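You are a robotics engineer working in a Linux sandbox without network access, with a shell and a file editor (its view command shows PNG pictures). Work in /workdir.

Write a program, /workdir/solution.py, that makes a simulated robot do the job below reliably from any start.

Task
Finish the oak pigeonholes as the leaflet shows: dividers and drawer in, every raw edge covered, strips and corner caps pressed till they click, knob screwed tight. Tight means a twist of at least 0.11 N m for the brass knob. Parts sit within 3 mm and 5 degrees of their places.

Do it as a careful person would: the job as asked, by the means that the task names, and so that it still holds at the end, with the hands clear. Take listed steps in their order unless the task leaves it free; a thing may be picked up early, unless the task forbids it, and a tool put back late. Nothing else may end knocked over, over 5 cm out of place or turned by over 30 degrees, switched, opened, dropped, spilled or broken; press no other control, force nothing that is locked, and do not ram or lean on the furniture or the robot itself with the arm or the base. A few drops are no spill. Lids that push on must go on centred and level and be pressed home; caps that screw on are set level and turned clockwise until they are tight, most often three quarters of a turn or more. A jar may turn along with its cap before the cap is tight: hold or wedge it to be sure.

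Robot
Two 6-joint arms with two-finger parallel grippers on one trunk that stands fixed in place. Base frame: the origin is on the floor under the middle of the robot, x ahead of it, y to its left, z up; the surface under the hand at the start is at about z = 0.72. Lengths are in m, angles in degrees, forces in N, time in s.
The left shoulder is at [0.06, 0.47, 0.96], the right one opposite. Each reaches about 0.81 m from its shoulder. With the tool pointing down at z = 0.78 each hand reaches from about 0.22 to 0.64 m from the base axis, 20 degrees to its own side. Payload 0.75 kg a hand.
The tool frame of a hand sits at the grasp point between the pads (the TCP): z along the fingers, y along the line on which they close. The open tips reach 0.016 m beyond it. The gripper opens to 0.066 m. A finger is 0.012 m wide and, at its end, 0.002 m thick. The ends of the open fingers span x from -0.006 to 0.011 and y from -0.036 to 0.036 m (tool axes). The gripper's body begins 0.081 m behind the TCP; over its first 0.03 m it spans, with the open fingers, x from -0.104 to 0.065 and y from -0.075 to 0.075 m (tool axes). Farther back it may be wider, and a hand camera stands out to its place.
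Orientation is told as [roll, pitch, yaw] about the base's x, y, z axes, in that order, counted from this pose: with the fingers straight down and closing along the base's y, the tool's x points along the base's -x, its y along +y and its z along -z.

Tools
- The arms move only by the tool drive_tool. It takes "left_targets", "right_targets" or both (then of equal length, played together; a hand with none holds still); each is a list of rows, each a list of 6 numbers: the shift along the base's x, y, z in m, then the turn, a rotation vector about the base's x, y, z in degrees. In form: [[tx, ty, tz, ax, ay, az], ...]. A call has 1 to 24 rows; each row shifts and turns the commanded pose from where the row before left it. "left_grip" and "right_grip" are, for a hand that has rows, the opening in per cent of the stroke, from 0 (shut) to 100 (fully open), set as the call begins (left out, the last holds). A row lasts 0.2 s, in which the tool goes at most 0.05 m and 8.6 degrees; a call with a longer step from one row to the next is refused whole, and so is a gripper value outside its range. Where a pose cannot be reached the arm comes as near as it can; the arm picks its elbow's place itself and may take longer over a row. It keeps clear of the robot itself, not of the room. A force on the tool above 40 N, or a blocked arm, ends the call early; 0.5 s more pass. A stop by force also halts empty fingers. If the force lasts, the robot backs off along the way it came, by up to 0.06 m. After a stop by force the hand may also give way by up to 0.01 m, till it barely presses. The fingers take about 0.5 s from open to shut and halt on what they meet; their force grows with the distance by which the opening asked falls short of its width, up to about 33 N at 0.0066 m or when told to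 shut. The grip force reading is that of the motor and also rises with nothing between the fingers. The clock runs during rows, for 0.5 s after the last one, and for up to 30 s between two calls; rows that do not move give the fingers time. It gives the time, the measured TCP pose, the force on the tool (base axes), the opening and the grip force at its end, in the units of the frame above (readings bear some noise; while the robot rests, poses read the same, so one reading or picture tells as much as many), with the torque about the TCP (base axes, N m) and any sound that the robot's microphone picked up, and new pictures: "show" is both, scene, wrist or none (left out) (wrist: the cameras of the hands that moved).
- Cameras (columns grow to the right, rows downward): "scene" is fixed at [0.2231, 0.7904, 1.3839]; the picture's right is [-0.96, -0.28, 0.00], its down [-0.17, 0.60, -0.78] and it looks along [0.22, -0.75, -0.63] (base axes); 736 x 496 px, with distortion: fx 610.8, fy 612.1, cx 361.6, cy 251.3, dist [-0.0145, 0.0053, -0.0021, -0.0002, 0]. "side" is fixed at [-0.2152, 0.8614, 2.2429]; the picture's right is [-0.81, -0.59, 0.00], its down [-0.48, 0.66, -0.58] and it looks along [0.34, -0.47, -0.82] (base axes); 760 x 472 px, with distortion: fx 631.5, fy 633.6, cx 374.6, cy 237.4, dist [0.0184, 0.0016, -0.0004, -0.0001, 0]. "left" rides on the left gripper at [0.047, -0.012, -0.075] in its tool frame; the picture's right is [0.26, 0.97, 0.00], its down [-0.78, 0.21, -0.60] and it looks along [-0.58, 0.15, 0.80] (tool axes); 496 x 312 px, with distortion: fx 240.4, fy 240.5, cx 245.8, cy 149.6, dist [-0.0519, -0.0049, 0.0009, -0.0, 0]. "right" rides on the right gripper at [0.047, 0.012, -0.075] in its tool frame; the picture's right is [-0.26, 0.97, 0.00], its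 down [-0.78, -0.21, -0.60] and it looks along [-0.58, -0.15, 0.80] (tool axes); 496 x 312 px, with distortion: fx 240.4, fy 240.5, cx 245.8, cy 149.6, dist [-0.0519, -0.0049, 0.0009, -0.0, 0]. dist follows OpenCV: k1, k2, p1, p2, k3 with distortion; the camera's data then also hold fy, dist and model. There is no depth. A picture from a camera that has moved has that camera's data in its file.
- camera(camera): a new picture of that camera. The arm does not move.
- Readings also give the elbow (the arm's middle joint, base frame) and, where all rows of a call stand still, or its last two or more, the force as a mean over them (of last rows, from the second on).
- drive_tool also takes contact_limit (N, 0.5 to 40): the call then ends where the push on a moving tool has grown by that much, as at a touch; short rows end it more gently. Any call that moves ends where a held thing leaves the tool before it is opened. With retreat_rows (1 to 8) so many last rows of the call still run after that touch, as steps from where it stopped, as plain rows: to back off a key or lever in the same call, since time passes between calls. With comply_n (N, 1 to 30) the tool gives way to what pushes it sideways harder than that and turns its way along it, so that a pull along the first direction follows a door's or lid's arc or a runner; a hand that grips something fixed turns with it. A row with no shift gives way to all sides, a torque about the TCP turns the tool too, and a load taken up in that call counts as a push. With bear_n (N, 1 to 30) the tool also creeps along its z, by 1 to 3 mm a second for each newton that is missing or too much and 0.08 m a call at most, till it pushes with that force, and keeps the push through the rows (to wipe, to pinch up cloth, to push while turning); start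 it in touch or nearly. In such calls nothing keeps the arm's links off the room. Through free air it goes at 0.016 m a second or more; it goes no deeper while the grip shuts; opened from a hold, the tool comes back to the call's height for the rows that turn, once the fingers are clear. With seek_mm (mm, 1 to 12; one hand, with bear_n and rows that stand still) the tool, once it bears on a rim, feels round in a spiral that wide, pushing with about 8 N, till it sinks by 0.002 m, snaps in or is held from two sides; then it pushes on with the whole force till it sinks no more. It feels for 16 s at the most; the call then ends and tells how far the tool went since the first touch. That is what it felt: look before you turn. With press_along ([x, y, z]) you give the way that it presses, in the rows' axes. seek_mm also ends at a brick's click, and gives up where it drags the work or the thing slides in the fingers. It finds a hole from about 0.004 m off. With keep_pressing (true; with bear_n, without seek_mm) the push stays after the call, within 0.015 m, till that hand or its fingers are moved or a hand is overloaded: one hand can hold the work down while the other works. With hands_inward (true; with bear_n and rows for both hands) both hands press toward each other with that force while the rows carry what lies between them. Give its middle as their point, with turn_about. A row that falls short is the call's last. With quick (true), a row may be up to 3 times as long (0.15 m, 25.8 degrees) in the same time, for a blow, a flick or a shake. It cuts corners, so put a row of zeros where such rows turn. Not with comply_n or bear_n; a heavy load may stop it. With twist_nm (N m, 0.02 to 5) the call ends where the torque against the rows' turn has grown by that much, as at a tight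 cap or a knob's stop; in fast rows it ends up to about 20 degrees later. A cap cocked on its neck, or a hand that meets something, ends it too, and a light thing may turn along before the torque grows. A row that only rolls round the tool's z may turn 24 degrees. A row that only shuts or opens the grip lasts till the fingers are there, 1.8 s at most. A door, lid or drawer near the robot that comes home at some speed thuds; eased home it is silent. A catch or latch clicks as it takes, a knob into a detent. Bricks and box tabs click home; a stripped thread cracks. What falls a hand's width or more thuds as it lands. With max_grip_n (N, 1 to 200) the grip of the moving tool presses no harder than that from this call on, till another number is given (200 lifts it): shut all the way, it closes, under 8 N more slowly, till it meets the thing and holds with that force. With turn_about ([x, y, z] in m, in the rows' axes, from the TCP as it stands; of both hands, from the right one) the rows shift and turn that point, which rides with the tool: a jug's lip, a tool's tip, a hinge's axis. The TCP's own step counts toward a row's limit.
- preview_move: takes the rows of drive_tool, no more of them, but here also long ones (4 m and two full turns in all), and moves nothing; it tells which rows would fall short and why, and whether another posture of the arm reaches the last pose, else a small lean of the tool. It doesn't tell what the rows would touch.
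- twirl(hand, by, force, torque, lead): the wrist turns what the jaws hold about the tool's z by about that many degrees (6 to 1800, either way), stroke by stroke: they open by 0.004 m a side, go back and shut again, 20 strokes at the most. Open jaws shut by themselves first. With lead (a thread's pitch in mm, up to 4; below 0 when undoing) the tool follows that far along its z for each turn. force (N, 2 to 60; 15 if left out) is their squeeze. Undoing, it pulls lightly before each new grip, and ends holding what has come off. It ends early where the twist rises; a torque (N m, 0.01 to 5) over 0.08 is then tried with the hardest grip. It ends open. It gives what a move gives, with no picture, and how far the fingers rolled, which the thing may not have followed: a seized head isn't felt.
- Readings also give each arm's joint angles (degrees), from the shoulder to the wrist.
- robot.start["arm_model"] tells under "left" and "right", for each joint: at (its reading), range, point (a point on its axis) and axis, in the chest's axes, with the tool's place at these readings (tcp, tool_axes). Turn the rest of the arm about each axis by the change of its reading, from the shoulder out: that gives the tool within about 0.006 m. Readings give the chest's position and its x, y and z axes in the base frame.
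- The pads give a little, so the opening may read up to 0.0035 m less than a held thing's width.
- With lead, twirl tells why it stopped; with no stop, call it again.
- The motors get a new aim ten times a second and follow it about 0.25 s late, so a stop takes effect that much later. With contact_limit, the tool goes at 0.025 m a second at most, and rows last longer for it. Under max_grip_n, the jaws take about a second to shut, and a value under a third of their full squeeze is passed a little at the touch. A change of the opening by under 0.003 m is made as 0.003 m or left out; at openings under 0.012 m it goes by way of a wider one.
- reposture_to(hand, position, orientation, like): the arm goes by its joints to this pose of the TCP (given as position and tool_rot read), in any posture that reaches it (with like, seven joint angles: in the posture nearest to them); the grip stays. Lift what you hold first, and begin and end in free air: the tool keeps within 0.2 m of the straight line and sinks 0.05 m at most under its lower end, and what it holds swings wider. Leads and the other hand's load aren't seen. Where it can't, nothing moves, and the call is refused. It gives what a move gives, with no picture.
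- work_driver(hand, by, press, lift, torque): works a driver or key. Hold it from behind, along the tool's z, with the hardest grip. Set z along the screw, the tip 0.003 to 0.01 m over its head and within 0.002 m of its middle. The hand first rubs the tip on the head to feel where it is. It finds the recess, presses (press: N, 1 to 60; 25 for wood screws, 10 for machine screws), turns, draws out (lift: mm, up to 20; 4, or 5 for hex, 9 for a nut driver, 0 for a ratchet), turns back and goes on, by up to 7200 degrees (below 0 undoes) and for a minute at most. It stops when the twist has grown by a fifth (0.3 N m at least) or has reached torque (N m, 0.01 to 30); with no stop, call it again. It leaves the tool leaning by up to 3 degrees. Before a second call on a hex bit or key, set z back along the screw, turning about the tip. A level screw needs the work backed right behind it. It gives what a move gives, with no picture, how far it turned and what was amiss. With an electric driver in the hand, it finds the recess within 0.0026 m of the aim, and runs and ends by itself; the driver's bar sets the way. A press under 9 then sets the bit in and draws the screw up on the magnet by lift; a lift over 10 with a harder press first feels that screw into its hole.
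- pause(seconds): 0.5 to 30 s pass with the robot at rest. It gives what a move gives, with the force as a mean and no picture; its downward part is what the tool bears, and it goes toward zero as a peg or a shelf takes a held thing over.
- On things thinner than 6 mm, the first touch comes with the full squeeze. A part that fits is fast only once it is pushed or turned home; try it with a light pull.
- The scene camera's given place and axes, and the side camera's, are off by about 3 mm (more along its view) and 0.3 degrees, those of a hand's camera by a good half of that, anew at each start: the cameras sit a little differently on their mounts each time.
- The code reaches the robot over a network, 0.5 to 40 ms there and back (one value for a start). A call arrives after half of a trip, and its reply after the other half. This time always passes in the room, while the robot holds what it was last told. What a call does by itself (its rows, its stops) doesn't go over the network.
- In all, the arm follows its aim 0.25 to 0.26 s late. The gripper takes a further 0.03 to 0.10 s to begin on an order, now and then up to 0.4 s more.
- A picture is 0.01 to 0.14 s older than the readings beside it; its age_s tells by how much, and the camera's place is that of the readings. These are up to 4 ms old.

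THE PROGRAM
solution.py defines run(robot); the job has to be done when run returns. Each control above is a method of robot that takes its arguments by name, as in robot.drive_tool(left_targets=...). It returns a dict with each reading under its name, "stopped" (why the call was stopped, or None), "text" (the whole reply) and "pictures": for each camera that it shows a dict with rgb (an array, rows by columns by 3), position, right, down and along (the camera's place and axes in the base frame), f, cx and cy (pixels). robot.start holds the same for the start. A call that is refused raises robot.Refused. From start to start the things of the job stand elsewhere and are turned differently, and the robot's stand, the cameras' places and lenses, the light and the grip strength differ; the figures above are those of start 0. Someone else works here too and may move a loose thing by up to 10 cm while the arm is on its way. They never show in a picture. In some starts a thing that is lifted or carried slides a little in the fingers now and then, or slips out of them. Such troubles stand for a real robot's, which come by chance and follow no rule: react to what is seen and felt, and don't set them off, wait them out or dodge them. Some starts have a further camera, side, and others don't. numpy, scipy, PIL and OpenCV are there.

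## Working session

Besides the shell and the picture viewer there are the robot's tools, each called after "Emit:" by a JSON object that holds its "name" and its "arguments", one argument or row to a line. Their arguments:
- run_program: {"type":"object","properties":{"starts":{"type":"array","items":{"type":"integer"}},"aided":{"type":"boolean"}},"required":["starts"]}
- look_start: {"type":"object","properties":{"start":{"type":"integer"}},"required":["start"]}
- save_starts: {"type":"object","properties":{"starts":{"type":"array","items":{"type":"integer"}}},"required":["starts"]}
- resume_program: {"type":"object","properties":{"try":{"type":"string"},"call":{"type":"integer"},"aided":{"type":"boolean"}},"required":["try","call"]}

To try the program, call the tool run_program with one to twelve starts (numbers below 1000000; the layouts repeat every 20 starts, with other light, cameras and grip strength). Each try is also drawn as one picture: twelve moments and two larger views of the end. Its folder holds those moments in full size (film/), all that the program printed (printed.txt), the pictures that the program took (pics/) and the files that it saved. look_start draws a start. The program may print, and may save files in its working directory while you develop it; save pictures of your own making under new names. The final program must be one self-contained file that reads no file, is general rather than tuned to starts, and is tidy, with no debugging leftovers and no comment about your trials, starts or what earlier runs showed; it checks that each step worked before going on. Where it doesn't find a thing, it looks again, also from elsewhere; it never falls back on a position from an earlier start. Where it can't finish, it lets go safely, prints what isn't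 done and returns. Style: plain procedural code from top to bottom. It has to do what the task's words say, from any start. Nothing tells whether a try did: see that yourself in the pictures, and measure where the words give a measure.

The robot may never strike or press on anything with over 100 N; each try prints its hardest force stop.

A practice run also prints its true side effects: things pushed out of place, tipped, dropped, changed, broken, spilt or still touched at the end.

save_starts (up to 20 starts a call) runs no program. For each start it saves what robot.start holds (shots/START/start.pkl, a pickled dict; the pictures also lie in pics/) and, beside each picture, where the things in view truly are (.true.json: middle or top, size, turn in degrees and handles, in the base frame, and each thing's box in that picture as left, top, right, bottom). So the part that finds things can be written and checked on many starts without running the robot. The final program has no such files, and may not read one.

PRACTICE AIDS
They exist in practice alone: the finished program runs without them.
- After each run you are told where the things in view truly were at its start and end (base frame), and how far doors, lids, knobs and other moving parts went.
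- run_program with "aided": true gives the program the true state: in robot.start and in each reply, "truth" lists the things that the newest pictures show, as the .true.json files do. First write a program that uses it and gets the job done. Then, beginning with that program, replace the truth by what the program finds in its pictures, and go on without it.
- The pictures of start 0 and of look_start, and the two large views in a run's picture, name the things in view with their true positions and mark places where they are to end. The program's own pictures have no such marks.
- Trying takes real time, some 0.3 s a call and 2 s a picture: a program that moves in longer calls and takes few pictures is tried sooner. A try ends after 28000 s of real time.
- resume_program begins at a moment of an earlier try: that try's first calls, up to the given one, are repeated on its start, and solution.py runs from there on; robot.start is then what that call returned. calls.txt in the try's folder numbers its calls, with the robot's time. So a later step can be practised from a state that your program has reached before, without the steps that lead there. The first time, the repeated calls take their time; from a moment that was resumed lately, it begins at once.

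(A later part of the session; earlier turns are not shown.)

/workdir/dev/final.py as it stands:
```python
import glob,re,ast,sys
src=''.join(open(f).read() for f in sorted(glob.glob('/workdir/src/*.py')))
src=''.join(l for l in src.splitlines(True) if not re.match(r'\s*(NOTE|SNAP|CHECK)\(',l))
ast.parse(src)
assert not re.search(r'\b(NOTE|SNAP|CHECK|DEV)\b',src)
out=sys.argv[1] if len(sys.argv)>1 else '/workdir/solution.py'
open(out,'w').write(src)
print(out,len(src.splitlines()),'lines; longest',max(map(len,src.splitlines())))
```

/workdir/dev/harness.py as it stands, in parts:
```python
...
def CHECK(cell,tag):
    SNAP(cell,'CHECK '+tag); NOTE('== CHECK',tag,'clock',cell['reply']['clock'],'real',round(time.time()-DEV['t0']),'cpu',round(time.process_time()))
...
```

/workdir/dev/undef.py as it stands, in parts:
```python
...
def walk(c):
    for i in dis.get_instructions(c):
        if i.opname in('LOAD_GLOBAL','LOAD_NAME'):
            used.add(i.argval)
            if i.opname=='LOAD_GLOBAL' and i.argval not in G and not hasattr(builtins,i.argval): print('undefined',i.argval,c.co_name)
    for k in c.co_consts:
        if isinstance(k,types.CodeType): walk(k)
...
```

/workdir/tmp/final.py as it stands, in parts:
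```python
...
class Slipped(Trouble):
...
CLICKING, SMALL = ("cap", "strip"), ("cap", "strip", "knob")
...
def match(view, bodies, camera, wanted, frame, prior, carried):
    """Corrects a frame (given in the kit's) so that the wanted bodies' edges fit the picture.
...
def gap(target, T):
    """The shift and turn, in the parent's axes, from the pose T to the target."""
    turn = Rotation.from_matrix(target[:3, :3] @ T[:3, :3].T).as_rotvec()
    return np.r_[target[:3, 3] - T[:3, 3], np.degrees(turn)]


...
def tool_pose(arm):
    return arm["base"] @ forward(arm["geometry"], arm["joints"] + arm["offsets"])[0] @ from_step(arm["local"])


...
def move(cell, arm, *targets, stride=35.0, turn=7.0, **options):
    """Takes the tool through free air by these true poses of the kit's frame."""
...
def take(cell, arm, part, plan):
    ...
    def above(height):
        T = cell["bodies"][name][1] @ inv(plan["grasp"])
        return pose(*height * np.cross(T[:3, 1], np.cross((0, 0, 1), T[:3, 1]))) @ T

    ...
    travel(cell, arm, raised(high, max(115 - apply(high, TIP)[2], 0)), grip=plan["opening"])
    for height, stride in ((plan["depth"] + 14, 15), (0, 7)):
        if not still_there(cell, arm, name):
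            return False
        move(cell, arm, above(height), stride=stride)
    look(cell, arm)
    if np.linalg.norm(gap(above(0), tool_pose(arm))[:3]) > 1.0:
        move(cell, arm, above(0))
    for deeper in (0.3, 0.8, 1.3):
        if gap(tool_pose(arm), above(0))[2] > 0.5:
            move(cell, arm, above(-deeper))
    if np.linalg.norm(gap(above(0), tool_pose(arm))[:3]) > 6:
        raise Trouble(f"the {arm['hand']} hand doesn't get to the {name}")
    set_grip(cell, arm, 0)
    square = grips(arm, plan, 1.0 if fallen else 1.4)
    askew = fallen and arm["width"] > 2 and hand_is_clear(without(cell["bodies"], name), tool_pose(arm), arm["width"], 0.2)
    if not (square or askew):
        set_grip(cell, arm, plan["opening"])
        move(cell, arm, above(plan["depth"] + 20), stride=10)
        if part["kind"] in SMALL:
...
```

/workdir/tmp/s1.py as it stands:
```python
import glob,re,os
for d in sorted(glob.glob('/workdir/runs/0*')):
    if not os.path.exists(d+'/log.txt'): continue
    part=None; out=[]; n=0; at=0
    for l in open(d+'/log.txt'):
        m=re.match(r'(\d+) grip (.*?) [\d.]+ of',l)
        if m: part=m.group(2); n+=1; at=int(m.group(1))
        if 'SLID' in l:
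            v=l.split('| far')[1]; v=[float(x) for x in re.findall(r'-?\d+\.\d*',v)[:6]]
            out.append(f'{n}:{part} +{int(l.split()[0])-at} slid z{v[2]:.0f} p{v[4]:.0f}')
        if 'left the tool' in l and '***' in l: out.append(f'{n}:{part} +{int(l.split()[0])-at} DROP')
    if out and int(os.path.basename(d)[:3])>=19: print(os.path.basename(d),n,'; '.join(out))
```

View /workdir/tmp/m.png

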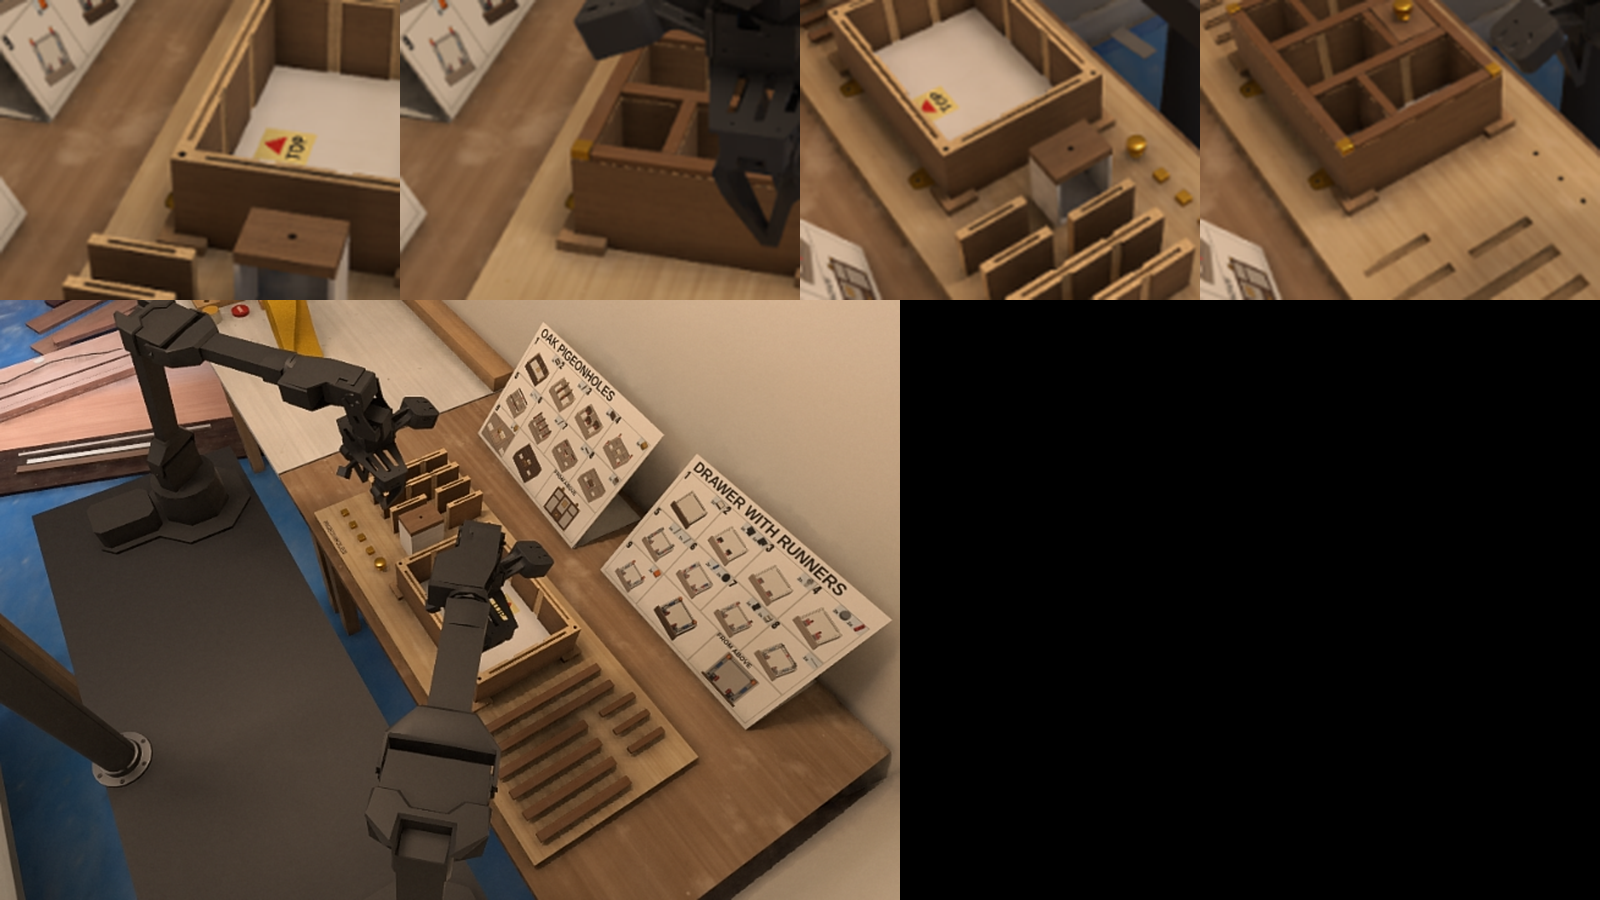

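```bash
cd /workdir; cat dev/lg.sh; grep -nE 'CHECK|PLAN|LAY|TROUBLE|SLID|left the tool' runs/043_start104/log.txt | cut -c1-190 | sed -n '30,90p'; echo; grep -B25 -A25 'heard: pop' runs/043_start112/log.txt | cut -c1-190
```

```text
#!/bin/bash
# lg.sh RUN from to [grep -E pattern]
awk -v a=$2 -v b=$3 '$1+0>=a && $1+0<=b' /workdir/runs/$1*/log.txt | grep -E "${4:-.}" | tr -s ' ' | sed 's/\[ /[/g; s/ \]/]/g' | cut -c1-${W:-170}
516:369 PLAN right wall strip right 0.09 [ 0.   0.  -6.4] [ 0.  0. -1.] ('right', True)
551:395 == CHECK right wall strip clock 675.2 real 2116 cpu 70
552:395 PLAN left wall strip right 5.88 [-7.48  0.   -2.96] [ 0.57  0.   -0.82] ('right', False)
583:419 == CHECK staged left wall strip clock 717.0 real 2253 cpu 74
584:419 PLAN left wall strip left 0.64 [-7.48  0.   -4.85] [ 0.26  0.   -0.97] ('left', True)
786:578 LAY DOWN left wall strip [ 50.   314.    14.    -0.09   0.02 -30.  ]
822:609 == CHECK found left wall strip clock 1066.0 real 3249 cpu 108
823:609 == CHECK staged left wall strip clock 1066.0 real 3249 cpu 108
824:609 PLAN left wall strip left 0.1 [ 0.   0.  -6.4] [ 0.  0. -1.] ('left', True)
856:636 == CHECK left wall strip clock 1122.5 real 3352 cpu 111
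857:636 PLAN right upright strip right 0.23 [ 0.    0.   -5.88] [ 0.09  0.   -1.  ] ('right', True)
894:664 == CHECK right upright strip clock 1167.8 real 3421 cpu 114
895:664 PLAN left upright strip right 2.2 [-7.48  0.   -2.96] [ 0.57  0.   -0.82] ('right', True)
932:692 == CHECK left upright strip clock 1214.2 real 3490 cpu 117
933:692 PLAN right divider strip right 0.21 [ 0.    0.   -5.88] [ 0.09  0.   -1.  ] ('right', True)
971:721 == CHECK right divider strip clock 1262.8 real 3586 cpu 122
972:721 PLAN left divider strip right 3.97 [ 0.    0.   -5.36] [ 0.17  0.   -0.98] ('right', False)
1005:747 == CHECK staged left divider strip clock 1306.7 real 3653 cpu 125
1006:747 PLAN left divider strip left 0.72 [-0.    0.   -4.35] [-0.34  0.   -0.94] ('left', True)
1051:784 == CHECK left divider strip clock 1366.8 real 3745 cpu 132
1052:784 PLAN middle divider strip right 0.24 [ 0.    0.   -5.36] [ 0.17  0.   -0.98] ('right', True)
1090:813 == CHECK middle divider strip clock 1415.6 real 3830 cpu 135
1091:813 PLAN drawer left 0.61 [  0.     0.   -26.45] [ 0.26  0.   -0.97] ('left', True)
1129:845 == CHECK drawer clock 1470.1 real 3919 cpu 141
1130:845 PLAN knob left 0.26 [-0.    0.   -7.45] [ 0.18 -0.18 -0.97] ('left', True)
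1142:855 *** drive_tool ['stopped in row 5 (left hand): the held thing left the tool; the commanded pose is now the measured one']
1143:855 TROUBLE the knob slipped out of the left hand
1166:877 == CHECK found knob clock 1554.7 real 4031 cpu 173
1167:877 PLAN knob left 0.95 [-0.    0.01 -3.  ] [ 0.07 -0.25  0.97] ('right', True)
1218:917 *** drive_tool ['stopped in row 4 (right hand): the held thing left the tool; the commanded pose is now the measured one']
1219:917 TROUBLE the knob slipped out of the right hand
1243:936 == CHECK found knob clock 1713.2 real 4262 cpu 223
1244:936 PLAN knob right 0.03 [ 0.    0.   -8.48] [ 0.06  0.06 -1.  ] ('right', True)
1274:958 == CHECK knob clock 1775.2 real 4356 cpu 233

402 hand right [-0.03 -0.12 -0.11 -0.01 -0.    0.01] 99 184 
403 move right [-1.61 -0.32 -0.92 -0.1   0.43 -0.02]
404 grip right wall strip 14.8 of 16 [-1.03  0.16 -1.29  0.31  0.23 -0.02]
405 move right [ 2.08  0.28  1.51  0.45 -0.17 -0.3 ]
406 move right [-0.55 -0.78 -1.12 -0.26  0.39  0.17]
407 hand right [ 0.14  0.11 -0.3  -0.01 -0.12 -0.11] 336 370 
407 held [-0.1  -0.01 -0.1  -0.01 -0.06 -0.1 ] 34 69 | far [ 0.03  0.02 -0.11 -0.01 -0.13 -0.1 ] 22 42 
408 move right [ 0.88 -0.06  0.24  0.05 -0.17 -0.12]
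409 hand right [-0.06 -0.08 -0.23 -0.06 -0.07 -0.02] 309 334 
409 held [-0.15 -0.01 -0.03  0.3  -0.12  0.03] 31 47 | far [-0.1  -0.06  0.4   0.04 -0.49 -0.07] 43 57 
410 move right [ 0.01  0.26  0.9  -0.05 -0.43 -0.07]
411 guide [-7.  -2.2 -2.   1.   1. ] [-6.78 -3.1   2.61 19.94  2.68 -0.4 ] [0.3, -0.2, 7.4]
412 guide [-7.   1.  -3.8  1.   1. ] [-6.05 -5.15  0.85 20.16  2.82 -0.02] [-0.1, 1.1, 9.3]
413 guide [-7.   0.5 -5.6  1.   0. ] [-5.8  -0.64 -0.38  0.41  2.69  0.08] [-3.8, -2.3, 5.8]
414 guide [-7.  -1.2 -5.6  1.   0. ] [-5.63 -0.18 -0.51  0.11  2.7  -0.1 ] [-3.6, -5.7, 6.1]
415 guide [ 2.   0.3 -5.6  0.8  0. ] [ 1.3  -0.08 -4.4  -0.07  2.49  0.21] [-6.6, -2.2, 2.9]
416 guide [ 1.5  0.  -5.4  0.   0. ] [ 1.14  0.24 -4.83  0.19  0.29  0.06] [4.1, 4.6, 2.3]
417 guide [ 1.   2.3 -5.4] [ 0.91 -0.16 -4.86  0.39 -0.02  0.14] [4.9, 7.1, 1.6]
418 guide [ 1.  -2.3 -5.4] [ 1.31  0.69 -5.06 -0.12  0.3  -0.13] [-6.8, -7.8, 5.9]
418 rocked right wall strip 0.73 [ 1.24 -0.66 -0.13] 5.06
419 guide [ 0.   0.  -5.4] [ 1.03  0.5  -4.91  0.27 -0.2  -0.17] [5.2, 4.6, 0.8]
420 guide [ 0.  0. -6.] [ 1.02  0.31 -5.59  0.28 -0.11 -0.17] [-3.0, -2.0, 16.6]
421 *** drive_tool ['heard: snap']
421 guide [ 0.  0. -6.] [ 1.22  0.04 -5.87  0.38 -0.01 -0.06] [1.5, 1.3, 23.0]
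421 pressed right wall strip True [ 1.22 -0.13 -0.06] 5.87
422 *** drive_tool ['heard: pop']
422 guide [ 0.  0. -6.] [ 1.12  0.14 -5.67  0.39 -0.02  0.04] [0.5, 1.3, 9.1]
423 *** drive_tool ['heard: snap']
424 move right [-1.28  0.03 -0.85  0.15  0.23  0.12]
424 == CHECK right wall strip clock 701.0 real 2215 cpu 70
424 PLAN left wall strip right 6.32 [-7.48  0.   -2.54] [ 0.64  0.   -0.77] ('right', False)
425 move right [0.53 0.33 1.26 0.31 0.   0.03]
426 hand right [ 0.   -0.13  1.36 -0.07  0.01 -0.01] 426 487 
426 see left wall strip [-0.    0.14 -0.    0.    0.    0.08] 17 19
426 see drawer [0. 0. 0. 0. 0. 0.] 0 0
427 move right [-1.27 -0.6   0.34 -0.11 -0.15 -0.08]
428 hand right [-0.23 -0.02  0.32  0.02  0.03 -0.07] 512 576 
428 see left wall strip [-0.02  0.07 -0.01  0.    0.02 -0.13] 42 53
428 see drawer [0. 0. 0. 0. 0. 0.] 0 0
429 move right [-0.63  0.37 -0.12 -0.09  0.11  0.04]
430 hand right [ 0.24 -0.34 -0.06 -0.06 -0.04 -0.  ] 391 459 
431 grip left wall strip 14.8 of 16 [-0.16  0.17 -0.7  -0.11 -0.05 -0.01]
432 move right [-0.04 -0.06 -2.02 -0.01  0.16 -0.26]
433 move right [ 0.64 -1.13 -2.5  -0.2  -0.22  0.17]
434 hand right [ 0.35 -0.11 -0.29  0.01 -0.29 -0.04] 615 622 
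434 held [ 0.13  0.01  0.12  0.04 -0.11 -0.07] 25 59 | far [ 1.18 -0.97  1.52  0.   -1.15 -0.82] 45 62 
435 move right [ 0.25 -1.04  0.35  0.34  0.05 -0.12]
436 hand right [ 0.09  0.21  0.04  0.02 -0.06  0.02] 534 553 
436 held [ 0.08  0.01  0.08  0.06 -0.06 -0.04] 30 57 | far [ 1.15 -0.94  1.45 -0.05 -1.13 -0.81] 49 61 
437 move right [ 0.49 -0.33  0.02  0.38  0.2  -0.23]
438 guide [-7.  -2.2 -2.   1.   1. ] [-6.58 -3.19  0.22 19.73  2.62 -0.47] [1.1, 2.3, 4.7]
```

```bash
cd /workdir; W=170 dev/lg.sh 043_start104 395 500 | head -150
```

```text
395 move right [-0.8 -1.34 -1.01 -0.11 -0.02 0.02]
395 == CHECK right wall strip clock 675.2 real 2116 cpu 70
395 PLAN left wall strip right 5.88 [-7.48 0. -2.96] [0.57 0. -0.82] ('right', False)
396 move right [-0.02 1.07 0.84 0.69 -0.19 0.31]
397 hand right [-1.38 0.04 1.41 0.07 0.29 0.04] 425 471 
397 see left wall strip [-0.01 0.22 -0. 0. 0. 0.1] 34 36
397 see drawer [0. 0. 0. 0. 0. 0.] 0 0
398 move right [0.02 -0.78 -1.28 -0.16 0.04 -0.08]
399 hand right [0.18 -0.29 0.12 -0.05 0. -0.09] 512 566 
399 see left wall strip [-0.03 -0.08 -0.01 0. 0.03 -0.2] 46 47
399 see drawer [0. 0. 0. 0. 0. 0.] 0 0
400 move right [-0.02 0.22 0.52 -0.17 0.18 0.09]
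401 hand right [0.08 -0.24 0.04 -0.1 0.03 0.04] 407 484 
402 grip left wall strip 14.9 of 16 [0.56 0.66 0.14 0.02 0.07 -0.2]
403 move right [-0.79 1.47 -0.61 0.06 0.22 0.25]
404 move right [0.31 -1.07 -0.64 -0.14 0.02 -0.2]
405 hand right [1.39 -0.37 0.66 0.02 -0.36 -0.01] 615 634 
405 held [-0.26 0.03 -0.14 0.15 -0.16 0.02] 37 38 | far [-0.16 0.03 -0.22 0.06 -0.28 0.03] 37 38 
406 move right [1.1 -0.25 0.62 0.05 -0.23 -0.36]
407 hand right [-0.2 0.31 0.08 -0.05 0.04 -0.01] 554 576 
407 held [-0.26 0.04 -0.13 0.18 -0.16 0.02] 38 38 | far [-0.14 0.03 -0.17 0.08 -0.31 0.02] 37 37 
408 move right [-0.52 0.56 0.57 0.12 0.12 -0.02]
409 guide [-7. -2.2 -2. 1. 1.] [-7.55 -3.66 0.31 19.84 2.84 -0.32] [-0.2, 0.1, 3.8]
410 guide [-7. 1. -3.8 1. 1.] [-7.56 -5.15 0.51 19.84 2.84 -0.31] [3.5, 8.2, -0.7]
411 guide [-7. 0.5 -5.6 1. 0.] [-7.7 -0.72 -1.7 0.05 2.86 0.08] [-3.6, -6.7, 3.5]
412 guide [-7. -1.2 -5.6 1. 0.] [-7.71 0.16 -1.89 -0.04 2.86 0.11] [-4.1, -9.0, 4.0]
413 guide [2. 0.3 -5.6 0.8 0.] [0.78 -0.07 -5.17 -0.07 2.58 0.41] [-6.6, -7.6, 2.8]
414 guide [1.5 0. -5.4 0. 0.] [0.61 -0.41 -4.9 0.23 0.54 -0.04] [4.6, 8.7, -0.7]
415 guide [1. 2.3 -5.4] [0.49 -0.74 -4.9 0.56 0.13 0.11] [6.3, 14.2, -0.2]
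416 guide [1. -2.3 -5.4] [0.59 1.19 -5.15 -0.02 0.13 0.09] [-3.8, -9.2, 4.7]
416 rocked left wall strip 1.79 [0.55 -1.18 0.09] 5.15
417 guide [0. 0. -5.4] [-0.16 -0.45 -4.79 0.15 -0.07 0.03] [6.8, 11.7, -0.5]
419 move right [-1.47 -1.33 0.99 0.08 0.1 -0.01]
419 == CHECK staged left wall strip clock 717.0 real 2253 cpu 74
419 PLAN left wall strip left 0.64 [-7.48 0. -4.85] [0.26 0. -0.97] ('left', True)
420 move right [0.38 0.63 1.42 -0.14 -0.32 -0.11]
421 move left [-1.5 0.41 -0.15 -0.01 0.22 0.04]
422 hand left [-0.59 0.13 0.19 0.15 0.01 0.] 667 731 
422 see left wall strip [-0. 0.01 0. 0. -0. 0.18] 40 42
422 see drawer [0.05 -0.9 -0.01 -0.03 0.03 0.79] 73 82
423 move left [0.97 -1. 0.36 -0.16 -0.15 -0.03]
424 hand left [0.32 0.04 -0.3 0.04 -0.02 -0.04] 650 702 
424 see left wall strip [-0. -0. -0. -0. -0. 0.06] 46 47
424 see drawer [-0.02 0.07 -0.01 -0.01 -0. -0.12] 55 62
425 move left [0.67 -1.23 -0.02 -0.11 -0.14 -0.02]
426 hand left [0.04 -0.39 0.06 -0.08 -0.02 0.02] 590 652 
427 move left [-0.52 -0.67 1.14 -0.08 -0.02 -0.05]
428 move left [-1.05 2.18 -4.5 0.53 0.36 0.31]
429 grip left wall strip 15.4 of 16 [-1.14 0.88 -4.77 0.24 0.37 0.23]
430 move left [-3.19 0.3 -15.96 0.35 1.38 -0.17]
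431 move left [3.98 0.49 11.81 -0.27 -0.98 0.41]
432 move left [1.09 0.23 4.3 -0.19 -0.58 0.34]
433 hand left [-2.4 -0.16 0.29 0.04 0.24 0.03] 348 387 
433 held [0.02 -0.11 0.03 -0.66 -0.03 -0.7] 36 44 | far [0.08 -0.07 0.36 -0.3 -0.49 -0.66] 37 46 
434 move left [0.45 0.01 1.49 -0.12 -0.05 0.05]
435 hand left [0.23 0.25 -0.75 -0.06 -0.02 -0.06] 347 373 
435 held [-0.09 0.26 -0.2 0.17 -0.03 -0.65] 24 49 | far [-0.61 -0.17 -2.24 -0.26 -1.26 -0.25] 31 49 
436 move left [-0.1 0.72 0.33 -0.19 0.13 -0.04]
437 guide [-7. -2.2 -2. 1. 1.] [-6.04 3.14 2.1 -19.78 2.47 0.4] [-1.7, 1.9, 5.9]
438 guide [-7. 1. -3.8 1. 1.] [-5.72 4.2 1.81 -19.87 2.42 0.07] [-0.1, -1.7, 7.8]
439 guide [-7. 0.5 -5.6 1. 0.] [-5.21 0.56 -0.66 0.23 2.64 -0.24] [-2.9, 3.4, 6.4]
440 guide [-7. -1.2 -5.6 1. 0.] [-5.21 0.3 -0.67 0.32 2.64 -0.12] [-3.6, 8.0, 6.6]
441 guide [2. 0.3 -5.6 0.8 0.] [0.62 0.03 -2.38 0.22 2.54 -0.24] [-11.0, 6.7, 7.4]
442 guide [1.5 0. -5.4 0. 0.] [0.33 -0.11 -1.87 0.08 0.36 -0.1] [-0.7, -2.1, 6.5]
443 guide [1. 2.3 -5.4] [0.18 0.06 -1.8 -0.14 -0.03 -0.24] [-0.9, -4.4, 2.7]
444 guide [1. -2.3 -5.4] [0.43 -0.15 -2.08 0.36 0.24 -0.02] [-9.1, 10.9, 12.0]
444 rocked left wall strip 0.09 [0.37 -0.07 -0.02] 2.08
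445 guide [1. 2.3 -5.4] [0.21 -0.03 -1.77 -0.34 -0.22 -0.18] [0.9, -5.9, 4.0]
446 guide [1. -2.3 -5.4] [0.42 -0.22 -2. 0.46 0.24 -0.] [-9.5, 10.6, 10.9]
446 rocked left wall strip -0.01 [0.37 -0.11 -0.] 2.0
447 guide [1. 2.3 -5.4] [0.21 -0.1 -1.79 -0.25 -0.23 -0.16] [1.2, -5.1, 4.2]
448 guide [1. -2.3 -5.4] [0.51 -0.28 -2.02 0.65 0.23 0.05] [-10.9, 12.4, 12.5]
448 rocked left wall strip -0.04 [0.46 -0.12 0.05] 2.02
449 guide [0. 0. 15.] [-0.32 -0.16 14.72 0.16 0.26 -0.1] [0.1, -0.6, -2.4]
450 move left [0.33 -0.9 0.07 0.25 -0.17 0.]
451 hand left [-0.29 0.1 -0.84 -0.07 0.15 -0.07] 356 363 
451 held [-0.1 -0.12 -0.05 -0.36 -0.09 -0.37] 45 45 | far [0.02 -0.05 0.28 -0.12 -0.34 -0.36] 46 47 
452 move left [-0.07 0.31 -0.64 -0.09 0.16 -0.25]
453 guide [-8.2 -2.8 -2. 1. 1.] [-6.88 3.3 2.74 -19.96 2.51 0.33] [-0.4, 2.6, 10.4]
454 guide [-8.2 1. -3.8 1. 1.] [-6.44 3.62 2.66 -20.25 2.38 0.44] [-0.6, -0.8, 9.0]
455 guide [-8.2 0.5 -5.6 1. 0.] [-6.62 0.6 -0.44 0.14 2.59 -0.15] [-3.2, 3.7, 6.8]
456 guide [-8.2 -1.2 -5.6 1. 0.] [-6.24 0.15 -0.67 0.24 2.69 0.07] [-3.6, 6.0, 5.4]
457 guide [2. 0.3 -5.6 0.8 0.] [0.91 0.08 -2.38 0.13 2.48 -0.15] [-10.4, 5.5, 6.0]
458 guide [1.5 0. -5.4 0. 0.] [0.65 -0.15 -1.74 0.18 -0.01 -0.05] [-0.1, -2.3, 4.8]
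459 guide [1. 2.3 -5.4] [0.59 0.2 -1.5 -0.03 -0.2 -0.3] [2.3, -6.3, 2.8]
460 guide [1. -2.3 -5.4] [0.75 -0.61 -1.86 0.27 -0.01 0.07] [-8.2, 9.1, 10.9]
460 rocked left wall strip 0.74 [0.75 -0.55 0.07] 1.86
461 guide [1. 2.3 -5.4] [0.32 0.16 -1.57 -0.24 -0.39 -0.45] [1.4, -6.0, 3.0]
462 guide [1. -2.3 -5.4] [0.85 -0.68 -1.99 0.37 -0.01 0.19] [-8.1, 9.4, 10.4]
462 rocked left wall strip 0.69 [0.85 -0.59 0.19] 1.99
463 guide [1. 2.3 -5.4] [0.33 -0.01 -1.7 -0.24 -0.39 -0.35] [2.2, -6.3, 2.5]
464 guide [1. -2.3 -5.4] [0.65 -0.67 -1.82 0.37 0.09 0.18] [-9.6, 11.7, 11.1]
464 rocked left wall strip 0.51 [0.63 -0.58 0.18] 1.82
465 guide [0. 0. 15.] [-0.31 0.17 15.08 0.17 0.2 0.1] [0.4, -1.0, -3.5]
466 move left [0.79 0.58 0.64 0.16 -0.13 0.32]
467 hand left [-0.22 -0.24 -0.32 -0.01 0.05 0.] 323 340 
467 held [-0.07 0.04 -0.07 -0.05 -0.05 -0.33] 19 45 | far [-0.04 0.02 -0.21 -0.03 -0.02 -0.33] 19 45 
468 move left [0.58 0.1 -0.35 -0.19 0.07 0.02]
469 guide [-6.2 -1.4 -2. 1. 1.] [-6.68 3.96 1.19 -19.89 2.91 0.41] [-0.5, 1.4, 5.2]
470 guide [-6.2 1. -3.8 1. 1.] [-6.32 4.23 1.06 -20.07 2.55 0.11] [-0.7, -1.8, 10.2]
471 guide [-6.2 0.5 -5.6 1. 0.] [-5.71 0.7 -0.98 0.02 2.44 -0.24] [-3.8, 3.9, 7.0]
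472 guide [-6.2 -1.2 -5.6 1. 0.] [-5.38 -0.13 -1.18 0.24 2.93 0.09] [-5.3, 6.7, 6.8]
473 guide [2. 0.3 -5.6 0.8 0.] [1.01 -0.6 -2.52 0.31 2.31 -0.28] [-10.0, 6.1, 5.9]
474 guide [1.5 0. -5.4 0. 0.] [0.79 -0.38 -1.84 -0.22 -0.15 -0.12] [0.3, -2.4, 4.7]
475 guide [1. 2.3 -5.4] [0.54 0.45 -1.78 -0.43 -0.44 -0.46] [3.9, -6.6, 2.7]
476 guide [1. -2.3 -5.4] [0.96 -0.29 -2. 0.18 0.04 0.17] [-8.4, 10.5, 11.6]
476 rocked left wall strip 0.59 [0.95 -0.25 0.17] 2.0
477 guide [1. 2.3 -5.4] [0.63 -0.03 -1.71 -0.24 -0.35 -0.51] [2.1, -5.1, 1.6]
478 guide [1. -2.3 -5.4] [0.96 -0.58 -2.21 0.17 0.04 0.17] [-7.7, 9.3, 10.0]
478 rocked left wall strip 0.45 [0.95 -0.54 0.17] 2.21
479 guide [1. 2.3 -5.4] [0.65 0.18 -1.8 -0.34 -0.45 -0.44] [2.3, -6.2, 2.7]
480 guide [1. -2.3 -5.4] [0.8 -0.39 -2.08 0.07 -0.15 0.15] [-8.3, 9.9, 10.9]
480 rocked left wall strip 0.47 [0.83 -0.37 0.15] 2.08
481 guide [0. 0. 15.] [-0.89 0.31 14.71 0.07 0.15 -0.18] [0.3, -0.2, -2.9]
482 move left [0.28 -0.53 0.06 0.26 -0.11 -0.02]
483 hand left [-0.1 -0.21 -0.55 -0.05 0.07 -0.01] 322 334 
483 held [0.31 0.07 0.24 -0.12 0.2 -0.43] 14 45 | far [0.15 0.07 0.43 -0.01 0.29 -0.5] 14 45 
484 move left [-1.13 -0.24 -0.41 0.02 -0.05 -0.2]
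485 guide [-8.5 -1.4 -2. 1. 1.] [-8.63 4.3 0.67 -20.06 2.83 0.09] [-1.1, 0.5, 4.2]
486 guide [-8.5 1. -3.8 1. 1.] [-8.21 4.8 0.38 -19.95 2.65 -0.02] [-1.2, -1.8, 9.8]
487 guide [-8.5 0.5 -5.6 1. 0.] [-6.99 0.84 -1.27 -0.14 2.83 -0.26] [-3.8, 3.7, 5.8]
488 guide [-8.5 -1.2 -5.6 1. 0.] [-6.92 0.39 -1.3 0.16 2.92 -0.1] [-4.4, 7.7, 6.1]
489 guide [2. 0.3 -5.6 0.8 0.] [1.07 -0.54 -2.57 -0.06 2.52 -0.14] [-9.0, 5.4, 5.8]
490 guide [1.5 0. -5.4 0. 0.] [0.95 -0.51 -1.9 -0.39 0.05 -0.04] [0.9, -1.9, 4.9]
491 guide [1. 2.3 -5.4] [0.88 -0.17 -1.76 -0.5 -0.15 -0.36] [0.9, -5.5, 3.2]
492 guide [1. -2.3 -5.4] [1.11 -0.91 -2.07 0.1 0.23 0.27] [-8.0, 9.4, 9.7]
492 rocked left wall strip 0.59 [1.05 -0.89 0.27] 2.07
493 guide [1. 2.3 -5.4] [0.88 -0.24 -1.78 -0.31 -0.16 -0.32] [1.8, -5.0, 3.4]
494 guide [1. -2.3 -5.4] [1.23 -0.91 -2.06 0.19 0.13 0.2] [-7.6, 8.7, 9.5]
494 rocked left wall strip 0.55 [1.19 -0.86 0.2] 2.06
495 guide [1. 2.3 -5.4] [0.91 -0.25 -1.77 -0.41 -0.26 -0.34] [2.6, -5.9, 3.7]
496 guide [1. -2.3 -5.4] [1.26 -0.93 -2.04 -0.01 0.04 0.15] [-8.5, 9.5, 11.6]
496 rocked left wall strip 0.58 [1.25 -0.93 0.15] 2.04
497 guide [0. 0. 15.] [-0.42 -0.14 14.15 -0.1 0.34 -0.1] [-0.3, -0.5, -3.0]
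498 move left [0.1 -0.86 -0.48 -0.03 -0.03 -0.06]
499 hand left [-0.12 0.2 -0.59 -0. 0.09 0.02] 355 373 
499 held [-0.29 -0.03 -0.24 -0.1 -0.2 -0.11] 41 46 | far [-0.11 -0.04 -0.35 -0.1 -0.31 -0.09] 41 46 
500 move left [-0.02 -0.11 0.09 -0.06 -0.13 -0.28]
```

```bash
cd /workdir; python3 - <<'E'
import glob,re,collections
rows=collections.defaultdict(list)
for d in sorted(glob.glob('runs/043_start*')):
    last=0
    for l in open(d+'/log.txt'):
        m=re.match(r'(\d+) == CHECK (.*) clock',l)
        if m and not m[2].startswith(('staged','found')):
            rows[m[2]].append(int(m[1])-last); last=int(m[1])
for k,v in rows.items(): print(f'{k:22s}',*[f'{x:4d}' for x in v])
E
grep -h SLID runs/043_start*/log.txt | tr -s ' ' | cut -c1-170; grep -c "press " runs/043_start*/log.txt
```

```text
left upright             43   39   40   43   51   53   40   46   70   51   43   42
right upright            48   51   50   53   48   71   94   51   48   48   49   66
middle divider           32   30   30   31   31   40   31   49   35   40   32   31
right divider            48   48   48   58   49   46   56   47   49   48   51   50
left divider             41   31   29   31   58   32   31   37   30   31   45   32
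far right cap            45   46   42   46   46   46   44   46   48   46   43   46
far left cap             25   22   22   27   23   23   22   24   23   23   22   23
near left cap            22   23   21   21   22   23   23   22   22   21   22   22
near right cap           22   22   22   22   22   22   22   23   22   21   22   22
far strip                31   30   30   31   31   31   30   30   31   30   31   31
near strip               28   36   35   35   36   29   35   36   35   28   36   37
right wall strip         27   26   26   28   27   28   27   28   28   27   28   27
left wall strip          55   54  241   54   54   52   53   53   53   55   52   52
right upright strip      29   28   28   29   29   29   29   28   28   28   45   29
left upright strip       29   28   28   28   27   28   30   28   29   27   29   27
right divider strip      35   29   29   29   29   29   29   36   36   29   29   36
left divider strip       52   61   63   56   55   55   55   56   55   55   62   56
middle divider strip     30   30   29   30   30   36   29   36   30   30   30   32
drawer                   34   34   32   34   33   34   33   35   33   34   35   34
knob                     21   21  113   21   21   21   20   20   22   20   24   22
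101 held [-0.44 -0.1 0.2 -0.53 -0.23 0.52] 26 131 | far [ 4.59 -0.12 13.52 0.31 0.22 0.01] 90 115 SLID
697 held [ 0.08 0.01 -0.25 0.22 0.11 -0.02] 15 31 | far [ 0.53 -0.15 -1.78 0.19 0.42 -0.03] 32 33 SLID
219 held [-0.13 0.13 0.17 0.89 1.94 1.2 ] 68 130 | far [0.22 0.31 0.12 0.37 7.81 0.14] 100 114 SLID
652 held [-0. 0.07 0.02 0.29 -0.02 0.62] 15 23 | far [-0.75 -0.14 0.48 0.75 -1.77 -0.08] 30 33 SLID
96 held [ 0.03 0.45 1.31 1.11 -0.48 -1.6 ] 106 235 | far [ 2.2 -0.11 6.86 0.05 5.44 -0.08] 197 242 SLID
174 held [-0.16 -0.14 0.47 -0.55 -0.04 0.44] 66 148 | far [-0.56 0.03 5.13 0.4 -0.41 0.05] 131 146 SLID
538 held [ 0.04 -0.44 0.03 0.11 -0.03 -0.25] 28 62 | far [ 0.82 -0.67 1.43 0.23 -2.07 -0.54] 56 62 SLID
619 held [0.26 0.46 0.13 0.25 0.07 0.84] 26 61 | far [ 0.65 0.77 2.58 -0.54 -1.33 0.83] 50 63 SLID
89 held [-0.54 0.12 -0.26 0.04 4.51 -0.76] 157 241 | far [ 0.56 -0.04 0.18 0.06 6.45 -0.24] 180 240 SLID
113 held [-0.11 -0.28 -0.09 0.54 0.97 0.5 ] 53 232 | far [ 0.73 -0.06 -0.01 0.05 11.78 0.02] 160 219 SLID
716 held [ 0.57 0.02 -0. 0.11 0.11 -0.01] 16 32 | far [ 1.06 0.01 -1.74 0.21 0.54 -0.03] 30 33 SLID
40 held [ 0.19 -0.48 0.49 -0.85 1.03 -0.49] 90 216 | far [ 0.97 0.02 4.53 0.19 -1.91 -0.16] 195 248 SLID
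62 held [ 0.37 -0.09 0.33 -1.18 -0.91 0.25] 71 241 | far [0.34 0.22 6.51 0.03 0.25 0.01] 214 267 SLID
453 held [0.13 0.21 0.09 0.25 0.09 0.66] 18 20 | far [ 0.26 0.31 1.32 -0.05 -0.47 0.67] 54 65 SLID
137 held [ 0.16 0.22 0.17 1.48 0.61 -0.76] 35 156 | far [ 1.19 -0.07 23.7 0.31 -1.61 0.44] 113 124 SLID
532 held [ 0.07 -0.15 0.07 -0.41 0.07 -0.4 ] 20 57 | far [ 2.63 -0.88 4.18 0.21 -0.87 -0.65] 52 60 SLID
84 held [-0.66 0.26 -0.26 -0.5 1.21 -1.68] 94 258 | far [ 0.42 -0.08 0.27 0.03 7.05 -0.25] 187 242 SLID
runs/043_start102/log.txt:3
runs/043_start103/log.txt:7
runs/043_start104/log.txt:7
runs/043_start105/log.txt:4
runs/043_start106/log.txt:4
runs/043_start107/log.txt:4
runs/043_start108/log.txt:4
runs/043_start109/log.txt:9
runs/043_start110/log.txt:7
runs/043_start111/log.txt:1
runs/043_start112/log.txt:7
runs/043_start113/log.txt:7
```

```bash
cd /workdir; cat tmp/r1.py; python3 tmp/r1.py 043_start104 425 433 left; python3 - <<'E'
import glob,re,numpy as np
Z=[]
for d in sorted(glob.glob('runs/04[1-3]_start*')):
    L=open(d+'/log.txt').read().split('\n')
    for i,l in enumerate(L):
        m=re.match(r'(\d+) grip (.*?) ([\d.]+) of ([\d.]+) \[(.*)\]',l)
        if m:
            v=np.array(m[5].split(),float); k=0
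            while ' move ' in L[i-1-k]: k+=1
            Z.append((v[2],np.hypot(*v[:2]),k,m[2],d,m[1]))
z=np.array([a[0] for a in Z]); k=np.array([a[2] for a in Z])
print(len(z),np.percentile(z,[0,.5,1,5,25,50,75,95,99,100]))
for n in range(5): 
    if (k==n).any(): print(n,(k==n).sum(),np.percentile(z[k==n],[0,5,50,95,100]).round(2))
for a in sorted(Z)[:14]: print(a)
E
```

```text
import sys,pickle
def stream(path):
    with open(path,'rb') as f:
        while True:
            try: yield pickle.load(f)
            except (EOFError,pickle.UnpicklingError): return
run=sys.argv[1]; a,b=int(sys.argv[2]),int(sys.argv[3]); h=sys.argv[4]
for n,name,k,r in stream(f'/workdir/runs/{run}/replies.pkl'):
    if a<=n<=b: print(n,len(k.get(h+'_targets',[])),k.get(h+'_grip'),r['clock'],r[h+'_position'],r[h+'_grip_width'],r[h+'_grasp_force'],r[h+'_force'],r['stopped'],list(r['pictures']))
425 4 None 729.2 [0.4461, 0.0326, 0.8462] 0.0305 0.0 [0.8, 0.1, 1.9] None []
426 1 None 730.0 [0.446, 0.0327, 0.846] 0.0305 0.0 [0.4, -0.4, 1.4] None ['left']
427 2 None 731.7 [0.445, 0.0332, 0.8476] 0.0305 0.1 [5.7, -7.7, -1.6] None []
428 2 None 732.6 [0.4445, 0.0361, 0.8417] 0.0305 0.1 [-4.0, 4.9, 0.8] None []
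429 1 0.0 733.6 [0.4444, 0.0348, 0.8417] 0.0154 33.3 [0.2, -0.9, 2.6] None []
430 5 None 735.1 [0.4412, 0.0351, 0.8457] 0.0154 33.1 [1.8, -3.5, -19.4] None []
431 9 None 737.5 [0.4477, 0.1358, 0.9023] 0.0149 33.2 [4.2, -4.7, -1.5] None []
432 4 None 738.9 [0.4448, 0.1356, 0.8948] 0.0149 33.4 [0.7, 0.4, 1.3] None []
433 1 None 739.6 [0.4446, 0.1356, 0.8946] 0.0149 33.2 [0.8, -0.2, 1.6] None ['left']
912 [-4.77    -3.28005 -2.9413  -1.7645  -0.86    -0.385    0.03     0.64
  1.0323   2.86   ]
0 231 [-1.63 -1.17 -0.36  0.24  0.81]
1 569 [-3.55 -1.59 -0.31  0.72  2.86]
2 84 [-4.77 -2.54 -0.76  0.34  1.11]
3 25 [-4.04 -3.57 -1.61  0.16  0.67]
4 3 [-3.01 -2.53  1.75  1.91  1.93]
(np.float64(-4.77), np.float64(1.4401388821915753), 2, 'left wall strip', 'runs/043_start104', '429')
(np.float64(-4.04), np.float64(3.032111475523286), 3, 'right divider', 'runs/043_start113', '149')
(np.float64(-3.63), np.float64(2.7140007369195756), 3, 'right divider strip', 'runs/042_start95', '564')
(np.float64(-3.55), np.float64(0.8409518416651455), 1, 'right divider', 'runs/043_start103', '128')
(np.float64(-3.33), np.float64(0.836301381082203), 3, 'far right cap', 'runs/042_start99', '254')
(np.float64(-3.24), np.float64(1.087795936745491), 3, 'right wall strip', 'runs/042_start97', '560')
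(np.float64(-3.08), np.float64(1.9600255100380708), 2, 'left wall strip', 'runs/042_start95', '473')
(np.float64(-3.01), np.float64(1.208801058900926), 4, 'right divider strip', 'runs/042_start96', '714')
(np.float64(-2.97), np.float64(1.6602710622064096), 1, 'far right cap', 'runs/043_start110', '264')
(np.float64(-2.96), np.float64(1.654841382127), 1, 'middle divider', 'runs/043_start109', '106')
(np.float64(-2.79), np.float64(0.3828837943815329), 2, 'far right cap', 'runs/041_start78', '261')
(np.float64(-2.75), np.float64(0.0806225774829855), 1, 'far right cap', 'runs/043_start109', '260')
(np.float64(-2.71), np.float64(0.5787054518492114), 2, 'far right cap', 'runs/043_start106', '267')
(np.float64(-2.56), np.float64(1.2541929676090517), 2, 'drawer', 'runs/041_start84', '685')
```

```bash
cd /workdir; for d in runs/0{38,39,40,41,42,43}_start*; do [ -f $d/log.txt ] && grep -E "heard: .*(pop|snap)|== CHECK" $d/log.txt | grep -B1 -A2 "pop" | tr -s ' ' | cut -c1-60 | tr '\n' '|' | sed "s#^#$d: #; s#\*\*\* drive_tool##g" ; echo; done | grep .; python3 tmp/s1.py 2>/dev/null | tail -40
```

```text
runs/041_start82: 546  ['heard: snap']|547  ['heard: pop']|549 == CHECK right divider strip clock 901.6 real 1765 cpu 7|574 == CHECK staged left divider strip clock 944.2 real 1849|
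runs/041_start88: 402  ['heard: snap']|403  ['heard: pop']|404  ['heard: snap']|405 == CHECK near strip clock 680.0 real 1323 cpu 54|
runs/042_start98: 311  ['heard: snap']|312  ['heard: pop']|318  ['heard: snap']|319 == CHECK far right cap clock 561.3 real 1434 cpu 48|--|1161  ['heard: snap']|1162  ['heard: pop']|1163  ['heard: snap']|1164 == CHECK right divider strip clock 2770.4 real 4702 cpu|
runs/043_start112: 421  ['heard: snap']|422  ['heard: pop']|423  ['heard: snap']|424 == CHECK right wall strip clock 701.0 real 2215 cpu 70|
029_start37 0 0:None +31 slid z3 p-0; 0:None +135 slid z4 p0; 0:None +153 slid z4 p1
029_start38 0 0:None +34 slid z0 p-7; 0:None +67 slid z4 p-0; 0:None +610 DROP
031_start34 0 0:None +217 slid z1 p-7
032_start35 0 0:None +668 slid z6 p-9
034_start42 0 0:None +133 slid z14 p-1
034_start43 0 0:None +93 slid z0 p12
034_start44 0 0:None +228 slid z0 p6
034_start45 0 0:None +92 slid z-1 p9; 0:None +103 slid z1 p8; 0:None +610 slid z1 p-2
034_start46 0 0:None +150 slid z5 p1; 0:None +399 DROP; 0:None +437 slid z0 p1
034_start47 0 0:None +103 slid z4 p1; 0:None +199 slid z19 p-1; 0:None +417 slid z3 p-0
034_start49 0 0:None +724 DROP
035_start51 9 2:right wall strip +4 DROP
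038_start54 5 2:far right cap +14 DROP
040_start66 6 3:far strip +2 DROP
041_start78 25 7:left divider +3 slid z8 p9; 19:right upright strip +3 slid z-1 p0; 24:drawer +3 slid z5 p1
041_start79 24 19:left upright strip +5 slid z2 p-2
041_start82 25 25:knob +3 slid z-2 p0
041_start83 29 20:left wall strip +19 slid z4 p-2
041_start84 26 26:knob +3 slid z-2 p-0
041_start85 25 17:left wall strip +5 slid z1 p-0
041_start86 14 2:right upright +3 slid z7 p-0; 12:near right cap +3 slid z1 p5; 13:far strip +2 DROP
041_start87 25 6:right divider +14 slid z0 p3
041_start88 25 3:right upright +24 slid z0 p13
041_start89 25 12:near right cap +13 slid z2 p1; 13:far strip +4 slid z5 p1
042_start101 7 3:right upright +27 slid z1 p8; 7:left divider +2 DROP
042_start90 30 1:left upright +17 slid z0 p-5; 18:right wall strip +18 slid z-0 p-0
042_start93 34 17:near strip +20 DROP; 26:right upright strip +3 slid z11 p-0
042_start94 2 2:right upright +3 slid z5 p-0; 2:right upright +4 DROP
042_start96 28 3:right upright +24 slid z0 p12; 28:knob +3 slid z-2 p-0
042_start98 39 3:right upright +3 slid z6 p-0; 4:middle divider +3 slid z7 p2; 4:middle divider +59 slid z3 p7; 30:right upright strip +2 DROP
042_start99 32 16:near right cap +2 DROP; 31:drawer +3 slid z12 p3; 31:drawer +41 slid z-6 p-1
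043_start104 28 4:middle divider +3 slid z14 p0; 26:knob +2 DROP; 27:knob +31 DROP
043_start105 25 25:knob +3 slid z-2 p0
043_start106 25 7:left divider +32 slid z0 p8; 23:middle divider strip +5 slid z0 p-2
043_start107 25 3:right upright +17 slid z7 p5; 5:right divider +3 slid z5 p-0; 19:left upright strip +5 slid z1 p-2; 22:left divider strip +3 slid z3 p-1
043_start108 25 3:right upright +24 slid z0 p6; 3:right upright +48 slid z-0 p12
043_start110 25 25:knob +3 slid z-2 p1
043_start111 25 1:left upright +23 slid z5 p-2; 2:right upright +3 slid z7 p0; 17:left wall strip +5 slid z1 p-0
043_start112 25 5:right divider +3 slid z24 p-2; 19:left upright strip +3 slid z4 p-1
043_start113 25 3:right upright +16 slid z0 p7
```

```bash
cd /workdir; python3 - <<'E'
p='src/h_job.py'; s=open(p).read()
old='''    for deeper in (0.3, 0.8, 1.3):
        if gap(tool_pose(arm), above(0))[2] > 0.5:
            move(cell, arm, above(-deeper))
'''
new='''    for deeper in (0.3, 0.8, 1.3, 0.3):
        height = gap(tool_pose(arm), above(0))[2]
        if height > 0.5:
            move(cell, arm, above(-deeper))
        elif height < -2 and part["kind"] in SMALL:
            # Fingertips that reach below a strip's head would also pinch the panel under it.
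            move(cell, arm, above(8), above(0), stride=7)
'''
assert old in s
open(p,'w').write(s.replace(old,new))
E
python3 dev/final.py tmp/final.py; python3 - <<'E'
import ast
src=open('/workdir/tmp/final.py').read(); t=ast.parse(src)
for f in ast.walk(t):
    if isinstance(f,ast.FunctionDef):
        st={n.id for n in ast.walk(f) if isinstance(n,ast.Name) and isinstance(n.ctx,ast.Store)}|{a.arg for a in f.args.args}
        ld={n.id for n in ast.walk(f) if isinstance(n,ast.Name) and isinstance(n.ctx,ast.Load)}
        u=st-ld-{'_'}
        if u: print(f.name,u)
for i,l in enumerate(src.split('\n'),1):
    if len(l)>120: print(i,len(l),l.strip()[:200])
E
grep -n '#' tmp/final.py | grep -v -- '-----'
```

```text
tmp/final.py 2181 lines; longest 133
read_picture {'green'}
229 129 add(corner + " cap", "cap", (16, 16), (0, 6, 18), cap_shape(), pose(-115, nest, 10), pose(s * 102, t * 142.45, RIM + 10))
236 122 add(wall + " strip", "strip", (187, 16), (163, 4, 14), strip_shape(187, 16), pose(-55, nest, 16), pose(0, y, top))
276 122 "strip": {"depths": (6.4,), "alongs": (0, 0.04, -0.04, 0.08, -0.08), "yaws": (0, 180), "turns": (0, 180), "travel": 6,
606 121 depth, drawn = (cv2.resize(one.reshape(rows.shape).astype(np.float32), view["size"], interpolation=cv2.INTER_NEAREST)
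668 123 """Sums over the pixels that the part would cover at this pose: their number, their odds and how they fit its faces."""
670 121 drums = [(top, r, h, (3, 2), rounded) for top, r, h, paints, rounded in part["shape"]["drums"] if GREY not in paints]
687 121 """How deep each point about a part's rough pose lies in a body (below 0: off it), mm by mm, and the grid's frame."""
712 133 points = (shape["points"] - 0.3 * shape["radii"][:, None] * shape["faces"].sum(1))[shape["lottery"] < 300 / len(shape["points"])]
735 125 lies = [pose(yaw=yaw, pitch=pitch) for pitch in (0, 55, 90, 180) for yaw in range(0, 360 if pitch % 180 else 90, 30)]
742 128 fits = sorted((best_cover(clues, solids, part, T, area, stride, tries) for _, T in fits[:keep]), key=lambda fit: fit[0])
928 124 return {**view, "hand": arm["hand"], "robot": np.maximum(view["robot"], cv2.dilate(fingers, np.ones((3, 3), np.uint8)))}
983 126 starts = (pose(*TIP + fall * down, 0, swing) @ pose(*-TIP) for fall, swing in product(range(-7, 29, 7), (-10, 0, 10)))
984 121 far = max((fit_held(cell, arm, view, start @ arm["grasped"], slack) for start in starts), key=lambda fit: fit[1])
1166 132 if np.all(lo < most) and np.all(hi > least) and np.any(np.linalg.norm(local - np.clip(local, lo, hi), axis=1) < margin):
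1261 124 effort = (tilt / 0.6) ** 2 + (lean / 30) ** 2 + (5.5 - depth) / 5 + 1.5 * askew + 3 * tapering + abs(along) / 50
1274 126 plans = [{"cost": effort + strain(arm, start @ to_tool), "hand": hand, "grasp": inv(to_tool), "width": width, "depth": 14}
1317 131 pairs = [pair for pair in product(islice(lifting_plans(cell, part, start), 60), takings) if pair[0]["hand"] != pair[1]["hand"]]
1323 124 """The plans by which a part is lifted from a pose and put in; a fallen one may have to be laid down elsewhere first."""
1363 122 """Hands and tool poses just behind a fallen part, from which the shut fingertips can push it this far along a way."""
1364 123 points, others = apply(cell["bodies"][part["name"]][1], part["shape"]["points"]), without(cell["bodies"], part["name"])
1369 126 for (hand, arm), turn, lean, spin in product(cell["arms"].items(), range(0, 360, 45), (0, 15, 30, 42), (90, -90, 0, 180)):
1388 123 if T[0, 3] + distance * way[0] < -140 or not keeps_off(without(cell["bodies"], part["name"]), pose(), swept, 0.01):
1391 126 if touch and is_handy(next(lifting_plans(cell, part, after), None), None) and is_handy(*plan_legs(cell, part, after)):
1476 122 T, fitted, shown = fit_body(cell["bodies"], view, tool_pose(arm) @ arm["mount"], name, cell["bodies"][name][1], prior)
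1498 124 if (reaches(arm, spot) and all(hand_is_clear(cell["bodies"], raised(spot, z), 66, berth=9) for z in (0, 25, 50))
1657 123 askew = fallen and arm["width"] > 2 and hand_is_clear(without(cell["bodies"], name), tool_pose(arm), arm["width"], 0.2)
1681 123 move(cell, arm, raised(shifted(end, np.r_[-4 * plan["shift"] / np.linalg.norm(plan["shift"]), 0, 0, 0]), 30), stride=6)
1711 126 if (all(reaches(arm, T) and reaches(arm, T @ pose(z=-STAND_OFF)) and hand_is_clear(cell["bodies"], raised(T, -25), 40)
2157 127 cell = {"robot": robot, "reply": robot.start, "clicks": 0, "clicks before": 0, "parts": parts, "bodies": kit_bodies(parts),
2158 127 "fitted": [], "loose": {"drawer"}, "checked": set(), "arms": {hand: new_arm(robot.start, hand) for hand in PARKED}}
252:# How each kind of part is handled.
253:#   depths, alongs, yaws: how far below its top, where along its length and which ways round it may be gripped
254:#   turns: which ways round it may sit
255:#   travel, loose: how deep its foot goes in, and how far of that it is simply lowered
256:#   entered: from what depths on it counts as having found its hole, and as being in it
257:#   dip, roll: how it is tilted as it enters (mm from end to end, degrees)
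258:#   short: how far from the end and from the side of the hole its leading corner comes down
259:#   entry: that corner's way in; each stage is x, y (None: still short), z, the shares of dip and roll, and the push
444:    # Shadows and gloss can reverse the change of brightness, but leave that of hue.
678:            # Each face is evenly lit, and differently from the next.
1564:    # A strip that has dropped into a slot sits exactly there.
1651:            # Fingertips that reach below a strip's head would also pinch the panel under it.
1843:        # A long panel runs truest along the side that leads.
```

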